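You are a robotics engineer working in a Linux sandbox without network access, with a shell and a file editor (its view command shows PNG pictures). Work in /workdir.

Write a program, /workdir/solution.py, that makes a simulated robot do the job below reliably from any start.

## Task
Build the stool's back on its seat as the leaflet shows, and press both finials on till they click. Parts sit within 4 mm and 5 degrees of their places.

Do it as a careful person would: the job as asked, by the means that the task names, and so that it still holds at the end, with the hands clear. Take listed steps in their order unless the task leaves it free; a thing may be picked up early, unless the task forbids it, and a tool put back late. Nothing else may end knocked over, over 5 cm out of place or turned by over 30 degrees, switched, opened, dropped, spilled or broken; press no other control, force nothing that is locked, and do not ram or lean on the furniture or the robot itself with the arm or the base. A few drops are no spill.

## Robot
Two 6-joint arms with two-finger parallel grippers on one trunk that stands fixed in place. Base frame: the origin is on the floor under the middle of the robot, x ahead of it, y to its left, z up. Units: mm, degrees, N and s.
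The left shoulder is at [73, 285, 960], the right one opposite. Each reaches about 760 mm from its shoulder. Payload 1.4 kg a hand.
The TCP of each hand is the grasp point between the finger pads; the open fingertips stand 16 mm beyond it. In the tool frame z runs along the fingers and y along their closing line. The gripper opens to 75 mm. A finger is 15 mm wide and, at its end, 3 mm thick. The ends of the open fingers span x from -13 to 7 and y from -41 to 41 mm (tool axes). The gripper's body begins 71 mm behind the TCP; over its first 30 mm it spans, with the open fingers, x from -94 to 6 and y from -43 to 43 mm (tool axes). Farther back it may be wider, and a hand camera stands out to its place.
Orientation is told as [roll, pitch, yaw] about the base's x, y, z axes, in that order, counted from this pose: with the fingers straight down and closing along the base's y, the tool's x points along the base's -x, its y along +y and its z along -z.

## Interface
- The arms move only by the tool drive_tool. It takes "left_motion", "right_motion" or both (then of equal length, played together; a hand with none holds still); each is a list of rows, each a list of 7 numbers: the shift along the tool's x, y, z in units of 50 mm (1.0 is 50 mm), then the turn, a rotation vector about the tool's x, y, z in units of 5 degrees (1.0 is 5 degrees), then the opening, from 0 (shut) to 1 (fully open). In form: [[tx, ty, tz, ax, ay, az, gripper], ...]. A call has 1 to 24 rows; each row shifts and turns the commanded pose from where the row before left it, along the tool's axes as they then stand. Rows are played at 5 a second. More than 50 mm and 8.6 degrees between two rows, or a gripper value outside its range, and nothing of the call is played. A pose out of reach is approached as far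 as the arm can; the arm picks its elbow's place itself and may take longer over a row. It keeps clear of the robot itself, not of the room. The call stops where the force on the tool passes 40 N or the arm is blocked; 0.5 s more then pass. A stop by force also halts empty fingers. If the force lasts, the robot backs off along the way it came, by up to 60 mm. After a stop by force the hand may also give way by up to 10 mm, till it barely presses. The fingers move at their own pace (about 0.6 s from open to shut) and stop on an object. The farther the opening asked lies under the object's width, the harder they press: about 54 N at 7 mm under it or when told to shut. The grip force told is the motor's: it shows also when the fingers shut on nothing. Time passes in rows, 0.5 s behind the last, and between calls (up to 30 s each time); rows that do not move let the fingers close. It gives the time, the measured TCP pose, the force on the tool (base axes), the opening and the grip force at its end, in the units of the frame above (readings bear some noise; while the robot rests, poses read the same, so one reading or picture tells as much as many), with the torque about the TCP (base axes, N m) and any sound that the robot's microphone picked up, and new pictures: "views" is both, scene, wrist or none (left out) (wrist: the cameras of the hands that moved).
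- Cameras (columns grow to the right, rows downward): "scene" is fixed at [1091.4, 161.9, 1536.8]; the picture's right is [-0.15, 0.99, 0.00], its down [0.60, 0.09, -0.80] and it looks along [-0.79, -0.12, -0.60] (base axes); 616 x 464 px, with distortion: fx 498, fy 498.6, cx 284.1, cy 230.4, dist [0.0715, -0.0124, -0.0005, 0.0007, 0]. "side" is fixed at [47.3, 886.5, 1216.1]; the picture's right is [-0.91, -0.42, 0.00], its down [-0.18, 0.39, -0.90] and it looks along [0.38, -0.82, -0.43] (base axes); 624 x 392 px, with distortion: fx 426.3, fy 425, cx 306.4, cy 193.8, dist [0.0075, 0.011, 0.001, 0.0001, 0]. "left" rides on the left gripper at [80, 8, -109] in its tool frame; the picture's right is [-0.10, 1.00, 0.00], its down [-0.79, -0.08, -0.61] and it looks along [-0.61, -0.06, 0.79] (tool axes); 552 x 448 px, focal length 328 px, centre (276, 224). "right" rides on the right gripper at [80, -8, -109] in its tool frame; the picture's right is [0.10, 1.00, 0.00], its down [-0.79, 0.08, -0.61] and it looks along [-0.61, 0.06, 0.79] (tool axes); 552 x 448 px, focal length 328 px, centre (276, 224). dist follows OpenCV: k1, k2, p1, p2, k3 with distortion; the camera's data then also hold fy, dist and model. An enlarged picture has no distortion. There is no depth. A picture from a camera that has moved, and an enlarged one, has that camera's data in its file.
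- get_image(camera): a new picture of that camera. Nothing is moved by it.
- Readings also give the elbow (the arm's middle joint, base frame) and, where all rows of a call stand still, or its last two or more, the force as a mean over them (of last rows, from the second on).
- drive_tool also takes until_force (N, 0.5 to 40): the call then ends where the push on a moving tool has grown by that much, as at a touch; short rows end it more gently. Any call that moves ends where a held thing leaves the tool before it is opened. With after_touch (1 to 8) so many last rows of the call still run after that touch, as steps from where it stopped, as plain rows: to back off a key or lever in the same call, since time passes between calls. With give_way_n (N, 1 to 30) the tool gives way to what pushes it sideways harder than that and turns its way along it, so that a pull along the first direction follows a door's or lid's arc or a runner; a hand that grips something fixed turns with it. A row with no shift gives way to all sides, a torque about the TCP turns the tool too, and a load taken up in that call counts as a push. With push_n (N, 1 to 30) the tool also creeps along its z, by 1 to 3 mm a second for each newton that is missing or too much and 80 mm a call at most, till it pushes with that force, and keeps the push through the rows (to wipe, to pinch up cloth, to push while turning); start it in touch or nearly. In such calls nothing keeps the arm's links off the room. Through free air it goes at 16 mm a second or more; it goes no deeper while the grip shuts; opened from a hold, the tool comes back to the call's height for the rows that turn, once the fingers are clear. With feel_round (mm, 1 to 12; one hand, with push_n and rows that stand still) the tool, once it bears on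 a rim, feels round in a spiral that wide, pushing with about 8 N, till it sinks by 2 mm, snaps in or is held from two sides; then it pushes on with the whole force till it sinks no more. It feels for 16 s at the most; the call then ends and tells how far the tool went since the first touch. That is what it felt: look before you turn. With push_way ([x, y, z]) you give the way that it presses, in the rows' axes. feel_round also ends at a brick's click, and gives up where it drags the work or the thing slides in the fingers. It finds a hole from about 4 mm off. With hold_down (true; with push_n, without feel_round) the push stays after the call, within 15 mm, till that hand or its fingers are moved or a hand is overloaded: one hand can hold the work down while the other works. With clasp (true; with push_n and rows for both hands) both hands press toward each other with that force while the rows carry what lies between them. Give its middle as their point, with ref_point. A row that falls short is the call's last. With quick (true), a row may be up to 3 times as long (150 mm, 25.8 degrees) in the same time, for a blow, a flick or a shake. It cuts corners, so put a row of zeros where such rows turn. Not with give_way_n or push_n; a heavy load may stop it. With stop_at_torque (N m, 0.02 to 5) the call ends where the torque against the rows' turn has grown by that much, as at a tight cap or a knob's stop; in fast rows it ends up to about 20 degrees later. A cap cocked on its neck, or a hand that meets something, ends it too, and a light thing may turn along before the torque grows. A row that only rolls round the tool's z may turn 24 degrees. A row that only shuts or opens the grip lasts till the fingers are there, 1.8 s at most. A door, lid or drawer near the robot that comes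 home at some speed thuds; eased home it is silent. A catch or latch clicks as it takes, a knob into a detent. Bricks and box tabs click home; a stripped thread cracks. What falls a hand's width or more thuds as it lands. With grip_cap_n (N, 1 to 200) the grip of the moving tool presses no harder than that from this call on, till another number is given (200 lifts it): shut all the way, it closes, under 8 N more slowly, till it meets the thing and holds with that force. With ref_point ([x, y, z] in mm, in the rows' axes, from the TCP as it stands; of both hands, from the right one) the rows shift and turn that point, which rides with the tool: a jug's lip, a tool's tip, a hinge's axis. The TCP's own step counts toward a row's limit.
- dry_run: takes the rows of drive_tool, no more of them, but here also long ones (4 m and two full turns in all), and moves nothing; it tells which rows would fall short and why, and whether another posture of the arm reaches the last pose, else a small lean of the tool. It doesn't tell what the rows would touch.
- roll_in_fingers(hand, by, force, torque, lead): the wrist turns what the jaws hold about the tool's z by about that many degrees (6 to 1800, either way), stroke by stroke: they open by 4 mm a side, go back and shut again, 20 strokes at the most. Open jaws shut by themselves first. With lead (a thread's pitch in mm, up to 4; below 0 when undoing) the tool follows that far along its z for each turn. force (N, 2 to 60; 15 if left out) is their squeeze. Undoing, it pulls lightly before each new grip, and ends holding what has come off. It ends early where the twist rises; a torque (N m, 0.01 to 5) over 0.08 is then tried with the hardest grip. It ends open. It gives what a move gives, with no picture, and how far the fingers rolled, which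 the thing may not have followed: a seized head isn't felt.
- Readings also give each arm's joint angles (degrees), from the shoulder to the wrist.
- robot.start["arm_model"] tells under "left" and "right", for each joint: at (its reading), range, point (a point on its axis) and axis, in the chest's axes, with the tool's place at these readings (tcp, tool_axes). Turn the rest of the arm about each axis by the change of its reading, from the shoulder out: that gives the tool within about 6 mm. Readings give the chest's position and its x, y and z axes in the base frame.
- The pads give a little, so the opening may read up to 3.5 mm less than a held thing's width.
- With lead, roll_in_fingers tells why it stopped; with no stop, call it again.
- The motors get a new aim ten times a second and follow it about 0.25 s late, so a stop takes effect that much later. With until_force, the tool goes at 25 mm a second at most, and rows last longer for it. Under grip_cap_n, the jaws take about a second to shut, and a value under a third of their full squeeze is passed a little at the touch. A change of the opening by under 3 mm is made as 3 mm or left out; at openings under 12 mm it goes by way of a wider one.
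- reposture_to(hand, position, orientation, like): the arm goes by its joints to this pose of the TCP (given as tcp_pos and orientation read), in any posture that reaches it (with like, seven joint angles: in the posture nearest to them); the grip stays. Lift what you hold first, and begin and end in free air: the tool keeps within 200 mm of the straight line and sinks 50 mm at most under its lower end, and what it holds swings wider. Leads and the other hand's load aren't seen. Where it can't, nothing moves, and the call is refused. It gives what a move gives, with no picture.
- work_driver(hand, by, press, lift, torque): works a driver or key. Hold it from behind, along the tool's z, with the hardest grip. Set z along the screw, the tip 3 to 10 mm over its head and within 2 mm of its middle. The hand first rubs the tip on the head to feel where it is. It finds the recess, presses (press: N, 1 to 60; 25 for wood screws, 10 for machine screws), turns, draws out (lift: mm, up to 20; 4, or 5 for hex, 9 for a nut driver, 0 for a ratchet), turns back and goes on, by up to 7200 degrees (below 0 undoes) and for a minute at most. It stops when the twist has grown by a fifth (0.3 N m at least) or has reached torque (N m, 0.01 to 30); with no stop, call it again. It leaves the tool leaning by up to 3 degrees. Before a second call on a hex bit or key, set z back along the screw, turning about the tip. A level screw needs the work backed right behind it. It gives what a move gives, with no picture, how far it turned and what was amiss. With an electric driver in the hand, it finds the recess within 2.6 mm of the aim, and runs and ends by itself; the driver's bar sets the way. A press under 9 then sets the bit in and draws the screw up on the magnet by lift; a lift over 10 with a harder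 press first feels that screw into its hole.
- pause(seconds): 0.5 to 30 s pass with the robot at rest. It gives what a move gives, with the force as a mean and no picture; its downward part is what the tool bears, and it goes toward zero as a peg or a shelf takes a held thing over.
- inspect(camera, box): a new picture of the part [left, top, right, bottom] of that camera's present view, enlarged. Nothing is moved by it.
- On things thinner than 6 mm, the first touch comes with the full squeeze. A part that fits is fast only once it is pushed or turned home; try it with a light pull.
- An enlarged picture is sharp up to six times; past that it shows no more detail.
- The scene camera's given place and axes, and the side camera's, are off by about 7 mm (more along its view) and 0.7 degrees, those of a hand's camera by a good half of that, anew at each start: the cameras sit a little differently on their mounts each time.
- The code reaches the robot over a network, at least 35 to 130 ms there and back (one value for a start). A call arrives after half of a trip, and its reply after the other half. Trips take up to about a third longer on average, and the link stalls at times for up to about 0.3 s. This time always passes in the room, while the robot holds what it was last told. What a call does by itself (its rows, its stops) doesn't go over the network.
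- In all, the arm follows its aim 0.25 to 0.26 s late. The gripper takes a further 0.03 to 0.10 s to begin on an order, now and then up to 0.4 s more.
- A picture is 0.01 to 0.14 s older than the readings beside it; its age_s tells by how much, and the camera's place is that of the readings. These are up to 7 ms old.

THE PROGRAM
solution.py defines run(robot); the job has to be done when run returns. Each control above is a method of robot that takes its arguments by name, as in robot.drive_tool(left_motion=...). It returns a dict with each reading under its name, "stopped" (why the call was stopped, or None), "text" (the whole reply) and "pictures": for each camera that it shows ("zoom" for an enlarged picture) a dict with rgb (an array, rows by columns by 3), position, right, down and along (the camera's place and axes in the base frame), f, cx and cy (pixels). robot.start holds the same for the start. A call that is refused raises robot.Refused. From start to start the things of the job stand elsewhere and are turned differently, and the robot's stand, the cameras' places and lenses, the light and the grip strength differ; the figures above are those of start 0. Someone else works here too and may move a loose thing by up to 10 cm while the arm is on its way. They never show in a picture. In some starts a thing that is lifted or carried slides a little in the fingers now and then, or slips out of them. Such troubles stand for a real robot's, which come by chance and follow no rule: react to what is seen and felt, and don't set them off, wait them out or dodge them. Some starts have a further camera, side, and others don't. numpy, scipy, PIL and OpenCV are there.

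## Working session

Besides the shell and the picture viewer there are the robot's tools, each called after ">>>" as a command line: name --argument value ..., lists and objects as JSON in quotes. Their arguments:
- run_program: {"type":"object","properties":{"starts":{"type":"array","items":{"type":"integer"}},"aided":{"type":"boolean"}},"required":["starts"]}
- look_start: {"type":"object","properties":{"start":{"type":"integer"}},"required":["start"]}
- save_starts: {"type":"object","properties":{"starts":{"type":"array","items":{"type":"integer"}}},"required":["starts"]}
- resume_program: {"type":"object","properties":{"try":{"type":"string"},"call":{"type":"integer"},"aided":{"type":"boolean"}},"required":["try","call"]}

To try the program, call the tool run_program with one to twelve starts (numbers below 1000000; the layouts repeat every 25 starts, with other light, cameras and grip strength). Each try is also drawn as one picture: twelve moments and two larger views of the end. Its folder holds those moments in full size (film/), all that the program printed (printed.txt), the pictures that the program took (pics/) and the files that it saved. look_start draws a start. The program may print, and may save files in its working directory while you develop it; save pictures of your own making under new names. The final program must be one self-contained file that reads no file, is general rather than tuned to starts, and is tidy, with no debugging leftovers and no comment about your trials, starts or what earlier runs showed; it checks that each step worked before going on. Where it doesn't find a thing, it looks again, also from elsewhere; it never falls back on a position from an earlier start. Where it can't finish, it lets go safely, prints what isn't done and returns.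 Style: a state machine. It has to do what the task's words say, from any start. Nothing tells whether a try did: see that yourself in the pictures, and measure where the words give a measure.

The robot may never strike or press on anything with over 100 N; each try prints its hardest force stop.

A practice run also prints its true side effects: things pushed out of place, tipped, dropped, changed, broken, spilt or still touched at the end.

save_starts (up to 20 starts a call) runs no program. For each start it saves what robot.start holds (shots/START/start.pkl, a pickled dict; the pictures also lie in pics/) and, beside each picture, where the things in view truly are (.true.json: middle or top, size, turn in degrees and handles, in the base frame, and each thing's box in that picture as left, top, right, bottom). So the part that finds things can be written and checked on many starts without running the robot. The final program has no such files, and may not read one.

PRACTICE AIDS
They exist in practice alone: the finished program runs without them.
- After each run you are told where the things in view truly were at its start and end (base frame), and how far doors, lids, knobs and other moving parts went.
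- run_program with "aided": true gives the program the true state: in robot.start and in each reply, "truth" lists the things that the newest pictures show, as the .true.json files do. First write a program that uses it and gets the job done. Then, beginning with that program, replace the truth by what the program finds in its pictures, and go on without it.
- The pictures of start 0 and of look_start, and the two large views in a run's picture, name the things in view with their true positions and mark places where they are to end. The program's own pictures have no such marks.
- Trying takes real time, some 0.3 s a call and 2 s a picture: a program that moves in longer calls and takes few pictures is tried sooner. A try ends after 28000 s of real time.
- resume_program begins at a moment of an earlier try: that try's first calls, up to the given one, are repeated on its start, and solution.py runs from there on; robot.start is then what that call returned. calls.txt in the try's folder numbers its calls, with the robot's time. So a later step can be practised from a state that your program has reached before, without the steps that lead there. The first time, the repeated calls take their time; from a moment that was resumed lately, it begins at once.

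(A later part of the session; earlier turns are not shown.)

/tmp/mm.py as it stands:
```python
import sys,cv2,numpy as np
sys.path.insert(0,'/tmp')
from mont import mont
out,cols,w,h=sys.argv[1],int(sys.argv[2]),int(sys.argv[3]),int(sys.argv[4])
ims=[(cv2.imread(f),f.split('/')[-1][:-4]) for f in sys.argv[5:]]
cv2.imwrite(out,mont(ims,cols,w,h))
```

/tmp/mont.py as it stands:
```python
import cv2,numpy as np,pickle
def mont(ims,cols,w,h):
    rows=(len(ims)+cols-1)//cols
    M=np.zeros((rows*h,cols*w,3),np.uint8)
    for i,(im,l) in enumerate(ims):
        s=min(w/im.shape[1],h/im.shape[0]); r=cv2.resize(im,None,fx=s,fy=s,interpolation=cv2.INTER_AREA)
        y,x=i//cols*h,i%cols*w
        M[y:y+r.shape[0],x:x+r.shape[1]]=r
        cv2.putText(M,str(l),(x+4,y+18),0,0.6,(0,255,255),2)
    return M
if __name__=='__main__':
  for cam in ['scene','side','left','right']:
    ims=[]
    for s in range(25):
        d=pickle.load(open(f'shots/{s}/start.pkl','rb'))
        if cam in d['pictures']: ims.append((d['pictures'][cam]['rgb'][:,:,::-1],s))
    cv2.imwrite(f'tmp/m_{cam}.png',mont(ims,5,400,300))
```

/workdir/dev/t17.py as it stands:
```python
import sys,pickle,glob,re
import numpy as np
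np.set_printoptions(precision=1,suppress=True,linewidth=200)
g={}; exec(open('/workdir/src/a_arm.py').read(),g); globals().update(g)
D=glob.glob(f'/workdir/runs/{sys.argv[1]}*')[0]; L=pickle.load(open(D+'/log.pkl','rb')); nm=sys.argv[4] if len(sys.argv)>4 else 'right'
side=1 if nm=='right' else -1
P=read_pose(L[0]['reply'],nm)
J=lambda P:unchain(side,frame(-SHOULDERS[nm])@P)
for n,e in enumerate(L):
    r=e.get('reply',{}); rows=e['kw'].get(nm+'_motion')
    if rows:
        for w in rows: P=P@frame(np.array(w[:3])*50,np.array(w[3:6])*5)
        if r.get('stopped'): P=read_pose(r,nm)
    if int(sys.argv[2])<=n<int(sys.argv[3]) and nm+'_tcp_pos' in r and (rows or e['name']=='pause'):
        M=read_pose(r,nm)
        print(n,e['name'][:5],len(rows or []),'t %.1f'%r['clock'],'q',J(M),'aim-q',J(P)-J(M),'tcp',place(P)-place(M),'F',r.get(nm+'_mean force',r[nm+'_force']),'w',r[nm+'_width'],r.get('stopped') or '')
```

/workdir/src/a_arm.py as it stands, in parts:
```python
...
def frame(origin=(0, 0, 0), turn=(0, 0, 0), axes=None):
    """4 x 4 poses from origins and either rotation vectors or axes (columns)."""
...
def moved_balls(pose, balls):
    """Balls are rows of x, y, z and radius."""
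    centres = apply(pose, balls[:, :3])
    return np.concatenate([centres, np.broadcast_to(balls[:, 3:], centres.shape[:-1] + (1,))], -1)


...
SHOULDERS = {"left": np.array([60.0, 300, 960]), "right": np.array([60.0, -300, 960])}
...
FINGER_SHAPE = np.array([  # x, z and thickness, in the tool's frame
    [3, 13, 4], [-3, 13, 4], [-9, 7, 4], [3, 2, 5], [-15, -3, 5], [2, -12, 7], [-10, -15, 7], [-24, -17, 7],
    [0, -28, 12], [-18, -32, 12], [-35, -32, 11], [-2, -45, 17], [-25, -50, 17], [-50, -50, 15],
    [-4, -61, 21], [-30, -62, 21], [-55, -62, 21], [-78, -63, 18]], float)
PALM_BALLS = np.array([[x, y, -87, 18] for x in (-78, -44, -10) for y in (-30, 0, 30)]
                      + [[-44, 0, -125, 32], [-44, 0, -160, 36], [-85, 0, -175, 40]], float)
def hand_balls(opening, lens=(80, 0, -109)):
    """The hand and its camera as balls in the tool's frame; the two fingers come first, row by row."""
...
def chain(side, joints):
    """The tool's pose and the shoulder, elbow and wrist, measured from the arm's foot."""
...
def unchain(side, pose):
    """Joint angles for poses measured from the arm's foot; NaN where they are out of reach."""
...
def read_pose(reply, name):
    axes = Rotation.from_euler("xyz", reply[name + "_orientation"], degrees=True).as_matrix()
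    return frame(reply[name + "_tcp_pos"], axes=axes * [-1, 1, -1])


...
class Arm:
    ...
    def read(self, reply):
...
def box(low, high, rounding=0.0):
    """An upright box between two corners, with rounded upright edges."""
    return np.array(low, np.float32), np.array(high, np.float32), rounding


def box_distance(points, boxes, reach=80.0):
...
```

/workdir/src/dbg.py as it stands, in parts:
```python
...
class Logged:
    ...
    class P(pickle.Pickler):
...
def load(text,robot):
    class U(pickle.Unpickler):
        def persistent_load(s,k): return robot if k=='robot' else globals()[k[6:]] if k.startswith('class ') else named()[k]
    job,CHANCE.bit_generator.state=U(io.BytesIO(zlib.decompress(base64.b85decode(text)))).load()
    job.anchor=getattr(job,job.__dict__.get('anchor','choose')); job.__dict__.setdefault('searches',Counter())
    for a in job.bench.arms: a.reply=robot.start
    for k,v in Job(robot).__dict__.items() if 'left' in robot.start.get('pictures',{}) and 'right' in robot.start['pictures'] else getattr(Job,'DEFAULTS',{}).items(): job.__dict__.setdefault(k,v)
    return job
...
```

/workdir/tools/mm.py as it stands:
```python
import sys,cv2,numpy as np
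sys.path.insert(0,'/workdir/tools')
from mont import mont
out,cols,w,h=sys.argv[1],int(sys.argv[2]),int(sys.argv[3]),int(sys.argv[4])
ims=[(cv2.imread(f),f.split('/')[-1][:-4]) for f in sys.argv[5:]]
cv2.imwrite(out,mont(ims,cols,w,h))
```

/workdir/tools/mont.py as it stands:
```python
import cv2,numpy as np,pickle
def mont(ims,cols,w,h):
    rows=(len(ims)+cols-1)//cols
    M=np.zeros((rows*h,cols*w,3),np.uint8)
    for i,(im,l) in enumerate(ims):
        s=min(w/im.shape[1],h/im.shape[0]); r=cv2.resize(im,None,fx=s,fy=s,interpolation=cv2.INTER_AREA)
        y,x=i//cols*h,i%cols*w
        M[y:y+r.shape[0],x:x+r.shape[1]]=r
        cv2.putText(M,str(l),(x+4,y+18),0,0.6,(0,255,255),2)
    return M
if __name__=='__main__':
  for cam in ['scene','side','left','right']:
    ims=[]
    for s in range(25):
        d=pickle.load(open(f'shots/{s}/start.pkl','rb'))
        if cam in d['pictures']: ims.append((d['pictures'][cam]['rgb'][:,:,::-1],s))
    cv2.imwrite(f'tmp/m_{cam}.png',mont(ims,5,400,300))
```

```bash
cd /workdir && python dev/t17.py 020_start2 108 136; echo; python dev/t17.py 020_start18 270 305
```

```text
110 drive 14 t 226.2 q [ 44.6  56.4  72.6 -10.   82.2  -2.4] aim-q [ 0.1  1.2  0.3 -0.8  0.4  0.6] tcp [ -1.4  -1.  -12.8] F [0.13, -0.6, 1.92] w 15.4 
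111 drive 15 t 229.8 q [44.4 56.4 72.2 -9.6 82.  -2.5] aim-q [ 0.2  1.4  0.5 -1.1  0.5  0.6] tcp [ -2.5  -0.9 -15.8] F [0.47, 0.03, 2.11] w 15.4 
112 drive 15 t 233.4 q [44.4 56.6 72.1 -9.3 82.2 -2.5] aim-q [ 0.2  1.3  0.8 -1.6  0.4  0.5] tcp [ -2.5  -0.4 -14.5] F [-0.18, -0.95, 2.26] w 15.4 
115 drive 15 t 237.6 q [44.5 56.8 70.9 -7.9 82.3 -2.5] aim-q [ 0.2  1.4  0.5 -1.   0.4  0.5] tcp [ -3.2  -0.5 -16.3] F [1.1, 0.03, 2.54] w 15.4 
116 drive 15 t 241.3 q [44.5 56.9 70.7 -7.5 82.1 -2.6] aim-q [ 0.3  1.4  0.6 -1.3  0.6  0.6] tcp [ -3.1  -0.4 -16.5] F [0.98, 0.33, 2.04] w 15.4 
119 drive 15 t 245.5 q [ 44.5  60.   71.3 -11.   82.2  -2.7] aim-q [ 0.1  2.2  0.3  0.9  0.4 -0.1] tcp [ -7.5  -6.6 -28.9] F [-2.4, -2.99, 4.31] w 16.3 
120 drive 3 t 246.9 q [ 44.5  59.9  71.3 -11.   82.2  -2.7] aim-q [ 0.2  2.3  0.3  0.9  0.4 -0.1] tcp [ -8.1  -6.8 -30.8] F [0.22, -0.29, 0.39] w 43.3 
121 drive 12 t 250.0 q [ 43.7  48.2  92.7 -23.7  81.2  -2.8] aim-q [-0.1 -1.2 -4.4  6.9  0.  -0.5] tcp [ 5.7  3.9 20.1] F [4.21, 4.71, -2.26] w 43.3 
124 drive 13 t 255.8 q [ 30.4  17.4 147.6 -39.7 113.3  21.5] aim-q [ 0.6 -4.  -3.4 10.5  0.4 -1.2] tcp [-0.8  2.2 14.1] F [0.2, 1.4, 3.4] w 43.3 
125 pause 0 t 257.5 q [ 30.4  17.5 147.6 -40.1 112.8  21.2] aim-q [ 0.7 -4.1 -3.4 10.9  1.  -0.9] tcp [-1.5  0.9 13.8] F [-0.13, 0.83, 2.9] w 43.3 
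127 drive 8 t 260.5 q [ 28.1  25.9 141.7 -43.2 110.8  18.1] aim-q [ 0.4 -3.6 -3.9 11.7  1.1 -0.9] tcp [ 0.7 -0.3 12. ] F [-3.3, -1.09, 2.17] w 43.3 
128 drive 13 t 263.8 q [ 27.3  28.8 139.7 -44.  110.3  17.9] aim-q [ 0.3 -3.7 -3.8  9.8  0.6 -1.2] tcp [ 5.4  2.9 17.2] F [-3.15, -0.68, 2.78] w 43.3 
129 drive 14 t 267.2 q [ 27.6  27.6 139.1 -42.8 111.   17.9] aim-q [ 0.3 -3.1 -3.7  9.2  0.5 -1.5] tcp [ 5.1  2.2 15.1] F [-3.29, -0.78, 2.66] w 43.3 
130 drive 3 t 268.6 q [ 27.4  27.7 139.1 -42.9 111.1  17.2] aim-q [ 0.5 -3.3 -3.7  9.3  0.4 -0.9] tcp [ 4.4  4.8 15.6] F [-3.32, -0.91, 2.64] w 15.0 
131 drive 13 t 271.8 q [ 27.2  19.6 140.5 -41.2 111.2  16.9] aim-q [ 0.6 -4.3 -4.6 11.4  0.8 -0.4] tcp [ 3.9  4.3 23.1] F [1.0, 1.3, -3.52] w 15.0 
132 drive 18 t 276.2 q [ 33.8  61.6  54.5  16.9  46.2 -38.3] aim-q [  0.4   5.9 -13.6  10.8  -0.2  -1. ] tcp [3.5 7.1 1.8] F [-9.6, -4.5, -0.3] w 14.8 
133 pause 0 t 277.8 q [ 33.8  61.6  54.   16.9  46.  -38.4] aim-q [  0.4   5.9 -13.1  10.8   0.   -0.8] tcp [ 2.3  6.  -1.4] F [-7.5, -4.34, 0.0] w 14.8 
135 pause 0 t 282.0 q [ 33.8  61.6  54.   16.8  45.9 -38.4] aim-q [  0.4   5.9 -13.1  10.9   0.1  -0.9] tcp [ 2.1  5.9 -1.7] F [-7.26, -4.06, -0.38] w 14.8 

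272 drive 15 t 554.1 q [ 55.   64.9  49.9  17.8 127.4  27.5] aim-q [ 0.4  1.3  0.9 -1.7  1.   0.3] tcp [ -2.4   0.  -15.3] F [0.27, -0.2, 1.72] w 23.4 
275 drive 15 t 558.5 q [ 54.9  64.3  52.1  15.5 127.7  26.7] aim-q [ 0.5  1.5  0.3 -1.3  1.2  0.4] tcp [ -2.6   0.6 -13.8] F [0.29, -0.8, 1.91] w 23.4 
276 drive 15 t 562.2 q [ 54.9  64.8  51.6  15.7 127.9  26.8] aim-q [ 0.5  1.1  0.7 -1.4  1.1  0.3] tcp [ -3.    0.7 -11.8] F [0.0, -0.52, 1.18] w 23.4 
277 drive 15 t 565.8 q [ 55.1  64.5  51.8  15.7 128.1  26.8] aim-q [ 0.4  1.2  0.6 -1.4  0.9  0.3] tcp [ -2.2   0.4 -12.7] F [0.91, 0.47, 1.55] w 23.4 
280 drive 14 t 569.3 q [ 55.   65.4  53.5  13.  128.1  27.4] aim-q [ 0.   3.   0.8 -1.  -1.4 -0. ] tcp [ -6.8  -3.5 -36.6] F [-1.2, -1.2, 1.3] w 24.2 
281 drive 3 t 570.7 q [ 55.   65.4  53.4  13.1 128.   27.5] aim-q [ 0.   2.9  0.9 -1.1 -1.3 -0.1] tcp [ -6.8  -3.5 -36.3] F [-1.01, -1.47, 1.74] w 50.3 
282 drive 12 t 573.8 q [ 58.5  55.1  64.3  13.  131.4  30.8] aim-q [ 0.4 -0.8  2.1 -0.7  0.1  0.2] tcp [-5.9 -2.6 -4.6] F [4.47, 6.97, -1.19] w 50.3 
285 drive 15 t 579.0 q [ 12.2  22.6 124.6 -22.6  92.6   1.6] aim-q [-0.5  3.4 -2.2 -1.3 -1.1 -1.6] tcp [ 10.8   0.1 -10.2] F [-4.1, 0.1, 0.8] w 50.3 
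286 pause 0 t 580.7 q [ 12.1  22.6 124.5 -23.1  92.4   1.5] aim-q [-0.4  3.4 -2.1 -0.8 -0.9 -1.5] tcp [  9.1  -0.4 -11.9] F [-3.82, -0.27, 1.38] w 50.3 
288 drive 10 t 583.9 q [ 11.7  32.2 114.7 -22.8  92.2   1.1] aim-q [-0.2  3.4 -1.7  0.8 -0.4 -1.5] tcp [  1.   -2.2 -21.2] F [-4.87, -0.25, 1.28] w 50.3 
289 drive 14 t 587.3 q [ 11.5  34.5 112.5 -23.   92.3   1.2] aim-q [ 0.2  3.7 -2.1  0.9  0.2 -0.6] tcp [  1.1   0.9 -22.5] F [-4.69, -1.17, 1.5] w 50.3 
290 drive 14 t 590.8 q [ 11.5  35.2 111.3 -22.2  91.8   0.8] aim-q [ 0.1  3.6 -1.5  0.6  0.3 -0.7] tcp [ -1.1  -0.7 -24.2] F [-4.44, -1.24, 1.44] w 50.3 
291 drive 3 t 592.5 q [ 11.5  35.3 111.2 -22.2  91.9   0.8] aim-q [ 0.1  3.5 -1.5  0.5  0.1 -0.7] tcp [ -1.3  -0.5 -24.2] F [-2.72, -0.92, 2.37] w 22.6 
292 drive 14 t 595.9 q [ 11.4  28.6 109.1 -13.4  91.8   0.7] aim-q [ 0.1  0.5 -1.9  0.4 -0.  -0.9] tcp [7.9 1.8 6.7] F [-0.8, 0.2, -3.5] w 22.6 
293 drive 7 t 598.1 q [ 28.7  22.4 117.1 -15.7  93.2   1.2] aim-q [-0.3  2.6 -0.4 -2.  -0.2 -0.5] tcp [  5.    0.3 -13.1] F [-0.6, -1.8, 1.3] w 22.6 
294 pause 0 t 599.7 q [ 28.7  22.5 117.  -15.8  93.4   1.2] aim-q [-0.3  2.5 -0.4 -1.9 -0.5 -0.5] tcp [  4.5   0.5 -13.3] F [-1.22, -1.46, 0.91] w 22.6 
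296 pause 0 t 604.7 q [ 28.7  22.5 117.  -15.8  93.5   1.2] aim-q [-0.3  2.5 -0.3 -1.9 -0.5 -0.5] tcp [  4.5   0.3 -13.3] F [-1.25, -1.1, 0.85] w 22.6 
299 drive 14 t 608.8 q [ 28.5  24.8 121.5 -24.8  93.3   1.1] aim-q [ 0.1  3.1  0.4 -2.1 -0.  -0.2] tcp [ -1.9  -0.6 -21.5] F [0.63, -0.71, 2.27] w 22.6 
300 drive 15 t 612.5 q [ 28.5  25.  122.  -25.6  93.    1.4] aim-q [-0.   3.2  0.2 -1.9  0.  -0.3] tcp [ -1.4  -1.2 -21.7] F [0.58, -0.21, 2.0] w 22.6 
301 drive 15 t 616.1 q [ 28.3  25.2 122.  -25.7  92.9   1.3] aim-q [ 0.1  3.1  0.2 -1.9  0.1 -0.1] tcp [ -1.5  -0.3 -21. ] F [0.35, -0.11, 2.21] w 22.6 
304 drive 14 t 620.3 q [ 28.2  29.6 123.4 -31.7  92.7   1.2] aim-q [-0.2  3.7  0.3 -0.2 -0.7 -0.6] tcp [ -8.9  -5.2 -31.8] F [-0.19, -0.53, 3.65] w 23.8 
```

```bash
cd /workdir && python - <<'E'
import pickle,re
for D,ns in (('020_start13',(116,117,118)),('020_start2',(119,120,121)),('020_start18',(280,281))):
    L=pickle.load(open(f'runs/{D}/log.pkl','rb'))
    for n in ns:
        r=L[n]['reply']; print(D,n,{k:v for k,v in L[n]['kw'].items() if 'motion' not in k},[k for k in r if not k.startswith('left')]); print('\n'.join(l for l in r['text'].split('\n') if not l.startswith('left') and not l.startswith('truth'))[:900]); print()
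E
```

```text
020_start13 116 {'grip_cap_n': 4} ['stopped', 'text', 'clock', 'right_tcp_pos', 'right_orientation', 'right_force', 'right_mean force', 'right_torque', 'right_width', 'right_finger_force', 'right_joint angles', 'right_elbow', "right joints allow a turn about the tool's z of", 'chest position', 'chest axes', 'truth', 'pictures']
clock: 235.2
right_tcp_pos: [564.3, 180.8, 819.0]
right_orientation: [3.5, -61.6, 48.9]
right_force: [-2.2, -1.1, 4.5]
right_mean force: [-1.42, -1.56, 4.29]
right_torque: [-0.1, 0.08, 0.01]
right_width: 15.4
right_finger_force: 7.3
right_joint angles: [41.5, 70.2, 0.0, 51.2, -2.6, 80.0, -3.5]
right_elbow: [261.0, -122.0, 1049.0]
right joints allow a turn about the tool's z of: [120.0, -40.0]
chest position: [-0.1, 0.0, 960.2]
chest axes: [[1.0, 0.0, 0.0], [0.0, 1.0, 0.0], [0.0, 0.0, 1.0]]

020_start13 117 {'grip_cap_n': 200} ['stopped', 'text', 'clock', 'right_tcp_pos', 'right_orientation', 'right_force', 'right_mean force', 'right_torque', 'right_width', 'right_finger_force', 'right_joint angles', 'right_elbow', 'right hand out of reach, approached as far as the arm can', "right joints allow a turn about the tool's z of", 'chest position', 'chest axes', 'truth', 'pictures']
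clock: 236.7
right_tcp_pos: [565.0, 180.8, 821.2]
right_orientation: [3.4, -61.8, 49.0]
right_force: [1.4, 0.5, 0.1]
right_mean force: [0.43, 0.28, 0.24]
right_torque: [0.01, 0.04, 0.04]
right_width: 43.1
right_finger_force: 0.0
right_joint angles: [41.4, 70.1, 0.0, 51.2, -2.6, 80.0, -3.6]
right_elbow: [261.0, -122.0, 1050.0]
right hand out of reach, approached as far as the arm can: row 1 (row 1: the arm can't take that pose from this posture; short by 0.0 mm and 4.0 degrees)
right joints allow a turn about the tool's z of: [120.0, -50.0]
chest position: [-0.1, 0.0, 960.2]
chest axes: [[1.0, 0.0, 0.0], [0.0, 1.0, 0.0], [0.0, 0.0, 1.0]]

020_start13 118 {} ['stopped', 'text', 'clock', 'right_tcp_pos', 'right_orientation', 'right_force', 'right_mean force', 'right_torque', 'right_width', 'right_finger_force', 'right_joint angles', 'right_elbow', "right joints allow a turn about the tool's z of", 'chest position', 'chest axes', 'truth', 'pictures']
clock: 239.8
right_tcp_pos: [533.9, 143.3, 833.7]
right_orientation: [3.3, -64.9, 49.1]
right_force: [5.3, 5.0, -3.0]
right_mean force: [5.25, 5.44, -2.72]
right_torque: [-0.07, 0.12, -0.04]
right_width: 43.3
right_finger_force: 0.2
right_joint angles: [40.5, 55.7, 0.0, 79.8, -19.9, 78.9, -3.7]
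right_elbow: [241.0, -144.9, 1108.9]
right joints allow a turn about the tool's z of: [120.0, -110.0]
chest position: [-0.1, 0.0, 960.2]
chest axes: [[1.0, 0.0, 0.0], [0.0, 1.0, 0.0], [0.0, 0.0, 1.0]]

020_start2 119 {'grip_cap_n': 4} ['stopped', 'text', 'clock', 'right_tcp_pos', 'right_orientation', 'right_force', 'right_mean force', 'right_torque', 'right_width', 'right_finger_force', 'right_joint angles', 'right_elbow', "right joints allow a turn about the tool's z of", 'chest position', 'chest axes', 'truth', 'pictures']
clock: 245.5
right_tcp_pos: [513.6, 174.7, 816.4]
right_orientation: [3.2, -59.9, 49.8]
right_force: [-4.9, -3.0, 4.4]
right_mean force: [-2.4, -2.99, 4.31]
right_torque: [-0.07, 0.09, -0.03]
right_width: 16.3
right_finger_force: 7.2
right_joint angles: [44.5, 60.0, 0.0, 71.4, -11.1, 82.3, -2.6]
right_elbow: [236.9, -126.0, 1092.0]
right joints allow a turn about the tool's z of: [120.0, -30.0]
chest position: [-0.1, 0.0, 960.0]
chest axes: [[1.0, 0.0, 0.0], [0.0, 1.0, 0.0], [0.0, 0.0, 1.0]]

020_start2 120 {'grip_cap_n': 200} ['stopped', 'text', 'clock', 'right_tcp_pos', 'right_orientation', 'right_force', 'right_mean force', 'right_torque', 'right_width', 'right_finger_force', 'right_joint angles', 'right_elbow', 'right hand out of reach, approached as far as the arm can', "right joints allow a turn about the tool's z of", 'chest position', 'chest axes', 'truth', 'pictures']
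clock: 246.9
right_tcp_pos: [514.2, 174.9, 818.3]
right_orientation: [3.2, -60.1, 49.8]
right_force: [0.6, -0.3, 0.1]
right_mean force: [0.22, -0.29, 0.39]
right_torque: [-0.02, 0.06, 0.01]
right_width: 43.3
right_finger_force: 0.1
right_joint angles: [44.5, 59.9, 0.0, 71.4, -11.1, 82.3, -2.6]
right_elbow: [236.9, -125.9, 1092.8]
right hand out of reach, approached as far as the arm can: row 1 (row 1: the arm can't take that pose from this posture; short by 0.0 mm and 3.0 degrees)
right joints allow a turn about the tool's z of: [120.0, -40.0]
chest position: [-0.1, 0.0, 960.0]
chest axes: [[1.0, 0.0, 0.0], [0.0, 1.0, 0.0], [0.0, 0.0, 1.0]]

020_start2 121 {} ['stopped', 'text', 'clock', 'right_tcp_pos', 'right_orientation', 'right_force', 'right_mean force', 'right_torque', 'right_width', 'right_finger_force', 'right_joint angles', 'right_elbow', "right joints allow a turn about the tool's z of", 'chest position', 'chest axes', 'truth', 'pictures']
clock: 250.0
right_tcp_pos: [485.2, 138.2, 835.5]
right_orientation: [3.4, -63.1, 49.7]
right_force: [4.0, 4.7, -3.5]
right_mean force: [4.21, 4.71, -2.26]
right_torque: [-0.03, 0.09, -0.01]
right_width: 43.3
right_finger_force: 0.1
right_joint angles: [43.7, 48.2, 0.0, 92.6, -23.7, 81.2, -2.8]
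right_elbow: [217.3, -150.1, 1135.9]
right joints allow a turn about the tool's z of: [120.0, -110.0]
chest position: [-0.1, 0.0, 960.0]
chest axes: [[1.0, 0.0, 0.0], [0.0, 1.0, 0.0], [0.0, 0.0, 1.0]]

020_start18 280 {'grip_cap_n': 4} ['stopped', 'text', 'clock', 'right_tcp_pos', 'right_orientation', 'right_force', 'right_torque', 'right_width', 'right_finger_force', 'right_joint angles', 'right_elbow', 'right hand out of reach, approached as far as the arm can', "right joints allow a turn about the tool's z of", 'chest position', 'chest axes', 'truth', 'pictures']
clock: 569.3
right_tcp_pos: [497.7, 174.1, 830.3]
right_orientation: [-2.5, -58.3, 11.5]
right_force: [-1.2, -1.2, 1.3]
right_torque: [-0.08, -0.01, -0.02]
right_width: 24.2
right_finger_force: 6.6
right_joint angles: [55.0, 65.4, 0.0, 53.5, 13.0, 128.0, 27.3]
right_elbow: [208.8, -87.0, 1069.9]
right hand out of reach, approached as far as the arm can: row 8 (row 8: the arm would meet the other arm; short by 5.0 mm and 0.0 degrees)
right joints allow a turn about the tool's z of: [90.0, 0.0]
chest position: [-0.0, -0.0, 960.1]
chest axes: [[1.0, 0.0, 0.0], [0.0, 1.0, 0.0], [0.0, 0.0, 1.0]]

020_start18 281 {'grip_cap_n': 200} ['stopped', 'text', 'clock', 'right_tcp_pos', 'right_orientation', 'right_force', 'right_mean force', 'right_torque', 'right_width', 'right_finger_force', 'right_joint angles', 'right_elbow', "right joints allow a turn about the tool's z of", 'chest position', 'chest axes', 'truth', 'pictures']
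clock: 570.7
right_tcp_pos: [497.7, 174.1, 830.0]
right_orientation: [-2.4, -58.2, 11.4]
right_force: [-1.0, -2.7, 1.4]
right_mean force: [-1.01, -1.47, 1.74]
right_torque: [-0.09, 0.0, -0.01]
right_width: 50.3
right_finger_force: 0.2
right_joint angles: [55.0, 65.4, 0.0, 53.5, 13.0, 128.0, 27.4]
right_elbow: [208.8, -87.0, 1069.9]
right joints allow a turn about the tool's z of: [90.0, 0.0]
chest position: [-0.0, -0.0, 960.1]
chest axes: [[1.0, 0.0, 0.0], [0.0, 1.0, 0.0], [0.0, 0.0, 1.0]]
```

```bash
cd /workdir && cat > dev/t19.py <<'E'
import pickle,re,glob,sys,collections
keys=collections.Counter()
for D in sorted(glob.glob(f'runs/{sys.argv[1]}*')):
    try: L=pickle.load(open(f'{D}/log.pkl','rb'))
    except Exception: continue
    for n,e in enumerate(L):
        r=e.get('reply',{})
        for k in r:
            keys[k]+=1
            if 'reach' in k:
                nm=k.split()[0]; rows=e['kw'][nm+'_motion']
                print(D[5:],n,nm,len(rows),'g%.2f'%rows[-1][6],r[nm+'_joint angles'],r[k][:200])
print(keys)
E
python dev/t19.py 0[12] | cut -c1-260 | head -120
```

```text
020_start0 332 right 11 g1.00 [0.5, -18.8, 0.0, 137.6, 51.1, 89.7, 0.6] row 9 (row 9: the arm would meet the robot's body; short by 4.0 mm and 1.0 degrees)
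020_start13 117 right 3 g0.57 [41.4, 70.1, 0.0, 51.2, -2.6, 80.0, -3.6] row 1 (row 1: the arm can't take that pose from this posture; short by 0.0 mm and 4.0 degrees)
020_start18 280 right 14 g0.00 [55.0, 65.4, 0.0, 53.5, 13.0, 128.0, 27.3] row 8 (row 8: the arm would meet the other arm; short by 5.0 mm and 0.0 degrees)
020_start2 120 right 3 g0.57 [44.5, 59.9, 0.0, 71.4, -11.1, 82.3, -2.6] row 1 (row 1: the arm can't take that pose from this posture; short by 0.0 mm and 3.0 degrees)
020_start2 158 right 15 g0.00 [33.6, 67.2, 0.0, 48.6, 23.5, 44.7, -38.2] row 10 (row 10: the arm would meet the other arm; short by 3.0 mm and 0.0 degrees)
020_start2 159 right 15 g0.00 [33.6, 67.4, 0.0, 47.3, 25.3, 44.7, -38.3] row 13 (row 13: the arm would meet the other arm; short by 3.0 mm and 0.0 degrees)
020_start2 160 right 15 g0.00 [33.6, 67.2, 0.0, 47.0, 26.1, 44.9, -38.2] row 13 (row 13: the arm would meet the other arm; short by 3.0 mm and 0.0 degrees)
020_start2 163 right 15 g0.00 [33.6, 66.8, 0.0, 47.1, 24.6, 44.2, -37.0] row 13 (row 13: the arm would meet the other arm; short by 3.0 mm and 0.0 degrees)
020_start2 164 right 15 g0.00 [33.5, 67.3, 0.0, 47.1, 24.1, 44.2, -37.0] row 13 (row 13: the arm would meet the other arm; short by 3.0 mm and 0.0 degrees)
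020_start2 165 right 15 g0.00 [33.5, 67.1, 0.0, 46.4, 24.3, 44.2, -37.0] row 13 (row 13: the arm would meet the other arm; short by 3.0 mm and 0.0 degrees)
020_start2 169 right 15 g0.00 [33.5, 67.9, 0.0, 46.2, 23.4, 43.9, -36.8] row 13 (row 13: the arm would meet the other arm; short by 3.0 mm and 0.0 degrees)
020_start2 170 right 15 g0.00 [33.5, 67.5, 0.0, 45.8, 23.3, 43.7, -36.7] row 13 (row 13: the arm would meet the other arm; short by 3.0 mm and 0.0 degrees)
020_start2 173 right 17 g0.00 [33.5, 69.3, 0.0, 46.5, 21.0, 43.7, -36.3] row 10 (row 10: the arm would meet the other arm; short by 5.0 mm and 0.0 degrees)
020_start2 181 right 17 g0.00 [33.5, 67.5, 0.0, 48.7, 20.0, 43.9, -35.9] row 8 (row 8: the arm would meet the other arm; short by 4.0 mm and 0.0 degrees)
020_start2 189 right 18 g0.00 [33.6, 67.5, 0.0, 46.8, 22.0, 43.9, -36.1] row 10 (row 10: the arm would meet the other arm; short by 4.0 mm and 0.0 degrees)
020_start2 250 right 22 g1.00 [-19.8, 55.1, 0.0, 59.7, 86.9, 33.5, -108.5] row 1 (row 1: joint 4 at its end (1 is at the shoulder); short by 4.0 mm and 2.0 degrees)
020_start2 253 right 16 g1.00 [-17.7, 58.6, 0.0, 50.9, 87.1, 34.6, -108.8] row 2 (row 2: joint 4 at its end (1 is at the shoulder); short by 9.0 mm and 2.0 degrees)
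020_start2 256 right 12 g0.57 [-17.6, 58.9, 0.0, 50.8, 87.1, 34.8, -108.7] row 1 (row 1: joint 4 at its end (1 is at the shoulder); short by 5.0 mm and 2.0 degrees)
020_start2 259 right 24 g0.57 [-17.2, 59.0, 0.0, 50.9, 87.0, 34.8, -108.6] row 1 (row 1: joint 4 at its end (1 is at the shoulder); short by 5.0 mm and 1.0 degrees)
020_start2 269 right 21 g1.00 [-22.8, 62.3, 0.0, 26.4, 83.5, 54.8, -67.3] row 8 (row 8: joint 4 at its end (1 is at the shoulder); short by 28.0 mm and 7.0 degrees)
020_start2 272 right 10 g1.00 [-22.7, 62.7, 0.0, 24.9, 83.1, 55.4, -67.6] row 2 (row 2: joint 4 at its end (1 is at the shoulder); short by 10.0 mm and 4.0 degrees)
020_start2 277 right 18 g1.00 [-22.6, 62.8, 0.0, 24.6, 83.1, 55.5, -67.7] row 1 (row 1: joint 4 at its end (1 is at the shoulder); short by 12.0 mm and 1.0 degrees)
020_start2 280 right 13 g1.00 [-22.6, 63.0, 0.0, 24.1, 82.9, 55.5, -68.4] row 1 (row 1: joint 4 at its end (1 is at the shoulder); short by 7.0 mm and 2.0 degrees)
020_start2 293 right 13 g1.00 [-23.1, 64.0, 0.0, 23.4, 82.6, 55.7, -68.0] row 2 (row 2: joint 4 at its end (1 is at the shoulder); short by 19.0 mm and 4.0 degrees)
020_start2 296 right 10 g1.00 [-23.1, 65.1, 0.0, 21.2, 82.3, 55.8, -68.7] row 2 (row 2: joint 4 at its end (1 is at the shoulder); short by 8.0 mm and 4.0 degrees)
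020_start2 300 right 9 g1.00 [-22.7, 63.2, 0.0, 24.4, 83.4, 58.8, -59.9] row 3 (row 3: joint 4 at its end (1 is at the shoulder); short by 9.0 mm and 3.0 degrees)
020_start2 316 right 16 g1.00 [-6.5, 52.9, 0.0, 45.2, 85.9, 34.9, -82.7] row 10 (row 10: joint 4 at its end (1 is at the shoulder); short by 5.0 mm and 4.0 degrees)
020_start2 320 right 24 g1.00 [-6.4, 53.0, 0.0, 45.6, 86.7, 34.5, -86.5] row 2 (row 2: joint 4 at its end (1 is at the shoulder); short by 9.0 mm and 5.0 degrees)
020_start2 334 right 24 g1.00 [-5.1, 46.5, 0.0, 55.5, 86.6, 22.3, -81.1] row 6 (row 6: joint 4 at its end (1 is at the shoulder); short by 6.0 mm and 2.0 degrees)
020_start2 338 right 24 g1.00 [-3.7, 46.6, 0.0, 54.7, 86.7, 21.8, -79.4] row 5 (row 5: joint 4 at its end (1 is at the shoulder); short by 6.0 mm and 7.0 degrees)
020_start5 77 right 12 g0.00 [49.6, 2.2, 0.0, 150.0, -7.0, 81.9, -7.4] row 2 (row 2: the arm would meet the robot's body; short by 5.0 mm and 1.0 degrees)
020_start5 170 right 18 g0.57 [36.3, -4.7, 0.0, 149.2, 12.2, 129.8, 56.9] row 16 (row 16: the arm would meet the robot's body; short by 21.0 mm and 6.0 degrees)
020_start5 508 right 11 g0.75 [11.3, 13.2, 0.0, 148.5, 17.4, 94.8, 18.8] row 2 (row 2: the arm would meet the robot's body; short by 8.0 mm and 1.0 degrees)
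020_start5 509 right 13 g0.75 [10.2, 12.5, 0.0, 148.5, 16.7, 94.8, 18.8] row 5 (row 5: the arm would meet the robot's body; short by 7.0 mm and 1.0 degrees)
020_start5 514 right 12 g0.35 [7.2, 3.6, 0.0, 154.9, 18.9, 97.1, 17.8] row 3 (row 3: the arm would meet the robot's body; short by 3.0 mm and 0.0 degrees)
020_start5 521 right 11 g0.75 [10.6, 14.6, 0.0, 146.3, 16.7, 92.8, 16.5] row 2 (row 2: the arm would meet the robot's body; short by 16.0 mm and 2.0 degrees)
020_start5 522 right 13 g0.75 [9.8, 13.6, 0.0, 146.6, 15.9, 92.7, 15.5] row 5 (row 5: the arm would meet the robot's body; short by 8.0 mm and 1.0 degrees)
020_start5 527 right 12 g0.35 [5.5, -3.3, 0.0, 151.8, 27.7, 92.5, 15.3] row 9 (row 9: the arm would meet the robot's body; short by 5.0 mm and 0.0 degrees)
020_start5 528 right 5 g1.00 [5.8, -3.3, 0.0, 151.8, 27.9, 92.7, 15.3] row 1 (row 1: the arm would meet the robot's body; short by 7.0 mm and 2.0 degrees)
020_start5 531 right 5 g0.75 [7.7, -0.1, 0.0, 157.2, 14.7, 99.0, 18.3] row 3 (row 3: the arm would meet the robot's body; short by 15.0 mm and 4.0 degrees)
020_start5 536 right 14 g1.00 [7.7, 0.0, 0.0, 157.4, 13.8, 99.4, 18.5] row 1 (row 1: the arm would meet the robot's body; short by 8.0 mm and 2.0 degrees)
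Counter({'stopped': 3847, 'text': 3847, 'truth': 3847, 'pictures': 3847, 'clock': 2734, 'left_tcp_pos': 2734, 'left_orientation': 2734, 'left_force': 2734, 'left_torque': 2734, 'left_width': 2734, 'left_finger_force': 2734, 'left_joint angles': 2734, 'left_elb
```

```bash
cd /workdir && rm -f tmp/a.png; python tools/mm.py tmp/a.png 2 800 600 start0/pics/000_scene.png start0/pics/000_side.png && ls runs/020_start18/film | head -20
```

```text
00_0s.png
01_37s.png
02_73s.png
03_127s.png
04_181s.png
05_250s.png
06_314s.png
07_432s.png
08_592s.png
09_739s.png
10_867s.png
11_976s.png
```

View /workdir/tmp/a.png

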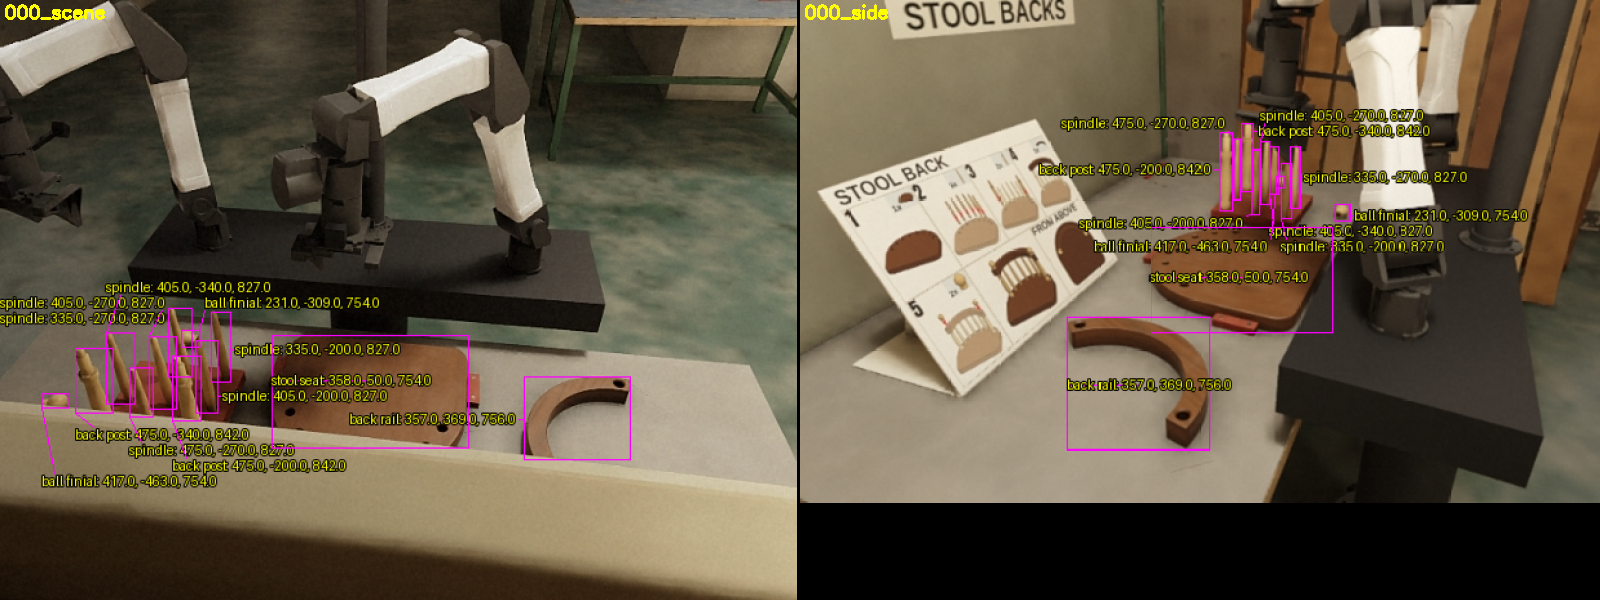

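View /workdir/runs/020_start18/film.png

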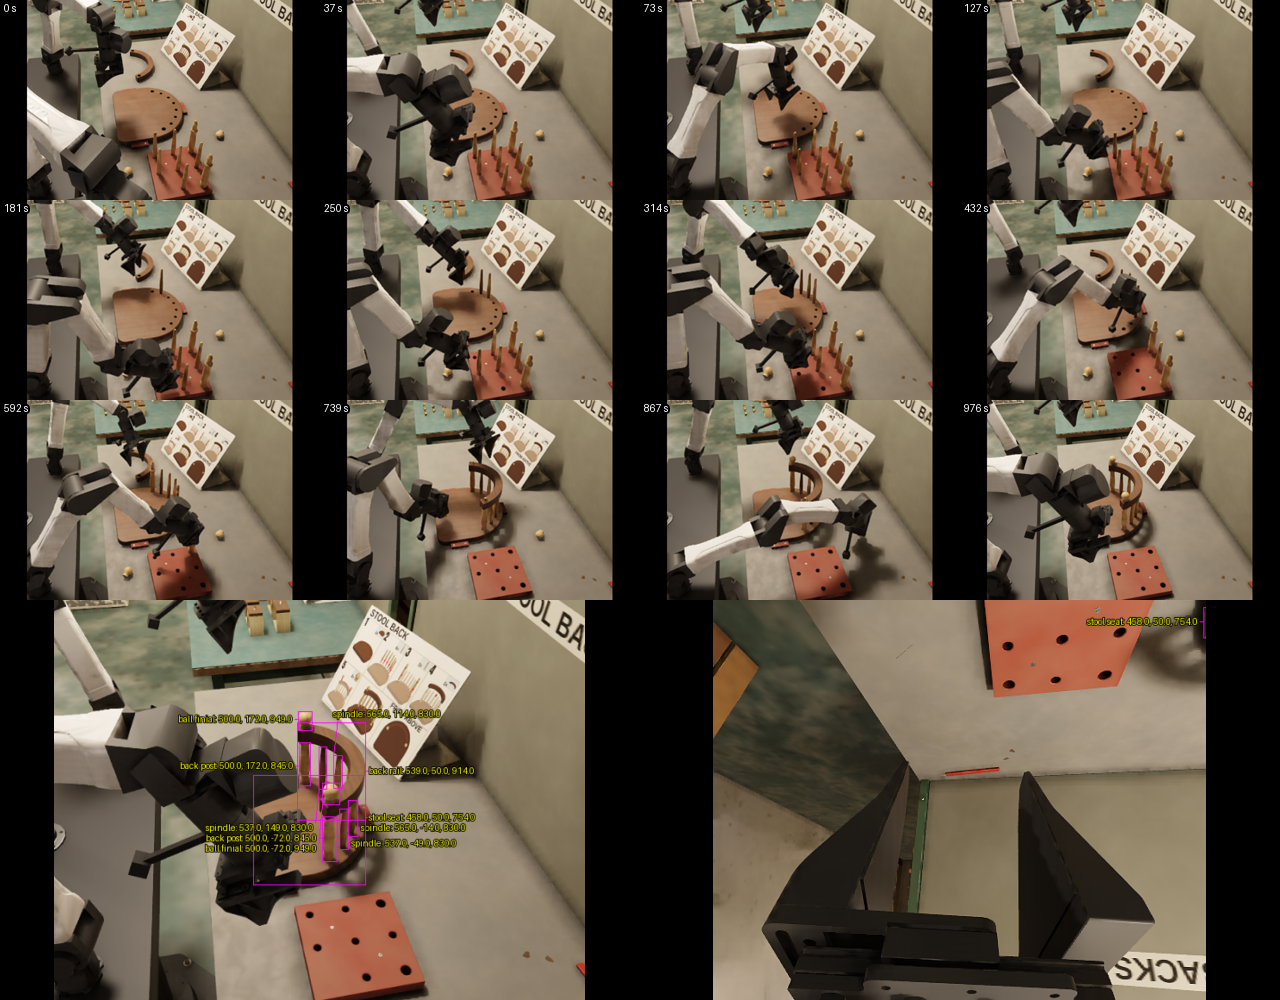

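```bash
cd /workdir && cat > dev/t20.py <<'E'
import sys,pickle,glob,re
import numpy as np
np.set_printoptions(precision=1,suppress=True,linewidth=200)
g={}; exec(open('/workdir/src/a_arm.py').read(),g); globals().update(g)
def balls(nm,P,opening):
    side=1 if nm=='right' else -1
    q=unchain(side,frame(-SHOULDERS[nm])@P)
    pose,(shoulder,elbow,wrist)=chain(side,q)
    hand=hand_balls(opening,(80,-8*side,-109))
    links=np.stack([(shoulder+2*elbow)/3]+[elbow+(wrist-elbow)*k/5 for k in range(6)],-2); links=np.c_[links,np.full(7,45.)]
    return np.vstack([moved_balls(pose,hand),links])+np.r_[SHOULDERS[nm],0]
plinth=box([-200,-480,0],[145,480,895])
for D in sorted(glob.glob(f'/workdir/runs/{sys.argv[1]}*')):
    L=pickle.load(open(D+'/log.pkl','rb')); P={nm:read_pose(L[0]['reply'],nm) for nm in ('left','right')}; op={'left':75,'right':75}; bad={'left':0,'right':0}
    mins={'body':[], 'arm':[]}
    for n,e in enumerate(L):
        r=e.get('reply',{})
        for nm,ot in (('left','right'),('right','left')):
            rows=e['kw'].get(nm+'_motion')
            if not rows: continue
            msg=[r[k] for k in r if 'reach' in k]; out=[]
            op[nm]=r[nm+'_width']
            for w in rows:
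                P[nm]=P[nm]@frame(np.array(w[:3])*50,np.array(w[3:6])*5)
                B=balls(nm,P[nm],op[nm]); O=balls(ot,P[ot],op[ot])
                d=box_distance(B[:,:3],[plinth],200)-B[:,3]; dd=cdist(B[:,:3],O[:,:3])-B[:,3:]-O[:,3]
                out.append((d.min(),d.argmin(),B[d.argmin(),:3],dd.min(),*np.unravel_index(dd.argmin(),dd.shape)))
            if msg and not bad[nm]:
                k=int(re.match(r'row (\d+)',msg[0]).group(1))-1
                print(D[-11:],n,nm,msg[0]); 
                for o in out[max(k-1,0):k+2]: print('     body %.0f ball %d %s | arm %.0f balls %d %d'%o)
                bad[nm]=1
            elif not bad[nm] and not bad[ot]:
                mins['body'].append(min((o[0],o[1],n) for o in out)); mins['arm'].append(min((o[3],o[4],o[5],n) for o in out))
            if r.get('stopped'): P[nm]=read_pose(r,nm); bad[nm]=0
    for k in mins: print('   free',k,[tuple(int(x) for x in t) for t in sorted(mins[k])[:6]])
print(len(FINGER_SHAPE)*2, len(PALM_BALLS))
E
python dev/t20.py 020
```

```text
/020_start0 332 right row 9 (row 9: the arm would meet the robot's body; short by 4.0 mm and 1.0 degrees)
     body 105 ball 48 [ 150.1 -302.8 1017.2] | arm 327 balls 34 35
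     body 83 ball 11 [ 229.9 -346.6  913.5] | arm 358 balls 34 35
     body 64 ball 11 [ 212.3 -356.   899.1] | arm 375 balls 47 35
   free body [(20, 23, 603), (23, 48, 271), (25, 48, 290), (30, 48, 285), (32, 23, 606), (32, 48, 293)]
   free arm [(21, 57, 35, 122), (21, 57, 35, 123), (23, 57, 35, 124), (26, 41, 35, 164), (26, 38, 35, 232), (26, 38, 35, 229)]
   free body [(23, 48, 336), (24, 48, 339), (35, 48, 124), (45, 48, 344), (45, 48, 341), (46, 48, 340)]
   free arm [(27, 55, 34, 470), (27, 55, 34, 468), (27, 55, 34, 467), (27, 55, 34, 469), (29, 56, 34, 442), (29, 56, 34, 443)]
020_start13 117 right row 1 (row 1: the arm can't take that pose from this posture; short by 0.0 mm and 4.0 degrees)
     body 85 ball 51 [ 200.4 -175.  1012.5] | arm 38 balls 44 3
     body 85 ball 51 [ 200.4 -175.  1012.5] | arm 38 balls 44 3
   free body [(75, 51, 87), (75, 51, 88), (77, 51, 89), (84, 51, 84), (84, 51, 83), (84, 51, 116)]
   free arm [(24, 38, 35, 92), (25, 38, 35, 89), (31, 44, 5, 84), (32, 44, 5, 83), (32, 44, 5, 87), (32, 44, 5, 80)]
020_start18 280 right row 8 (row 8: the arm would meet the other arm; short by 5.0 mm and 0.0 degrees)
     body 90 ball 51 [ 164.4 -150.9 1028.7] | arm 40 balls 47 35
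     body 89 ball 51 [ 164.7 -150.6 1027.8] | arm 40 balls 47 35
     body 88 ball 51 [ 165.  -150.4 1026.9] | arm 41 balls 47 35
   free body [(59, 48, 149), (64, 48, 121), (79, 48, 65), (89, 51, 261), (91, 51, 267), (92, 51, 272)]
   free arm [(25, 38, 35, 193), (28, 41, 35, 233), (30, 38, 35, 226), (30, 38, 35, 89), (31, 38, 35, 121), (31, 57, 35, 144)]
/020_start2 120 right row 1 (row 1: the arm can't take that pose from this posture; short by 0.0 mm and 3.0 degrees)
     body 107 ball 51 [ 184.9 -176.5 1042.1] | arm 36 balls 44 3
     body 107 ball 51 [ 184.9 -176.5 1042.1] | arm 36 balls 44 3
   free body [(95, 57, 94), (96, 57, 97), (98, 0, 4), (98, 48, 21), (101, 48, 106), (104, 48, 18)]
   free arm [(31, 44, 5, 116), (31, 44, 5, 115), (31, 44, 5, 119), (32, 44, 5, 110), (32, 44, 5, 112), (32, 44, 5, 111)]
/020_start5 77 right row 2 (row 2: the arm would meet the robot's body; short by 5.0 mm and 1.0 degrees)
     body 20 ball 48 [ 182.4 -182.5  855.7] | arm 356 balls 38 1
     body 19 ball 48 [ 180.8 -184.2  852.1] | arm 359 balls 38 1
     body 18 ball 48 [ 180.  -185.1  850.3] | arm 360 balls 38 1
/020_start5 508 right row 2 (row 2: the arm would meet the robot's body; short by 8.0 mm and 1.0 degrees)
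     body -9 ball 48 [ 153.3 -250.3  871.9] | arm 253 balls 57 35
     body -21 ball 48 [ 141.2 -255.4  863.7] | arm 264 balls 57 35
     body -34 ball 48 [ 128.4 -260.1  856.4] | arm 275 balls 57 35
   free body [(-3, 48, 505), (21, 48, 75), (35, 48, 502), (54, 48, 21), (59, 48, 18), (70, 0, 47)]
   free arm [(66, 56, 35, 489), (67, 56, 35, 490), (85, 35, 57, 491), (192, 35, 32, 499), (195, 34, 35, 502), (224, 47, 28, 15)]
36 12
```

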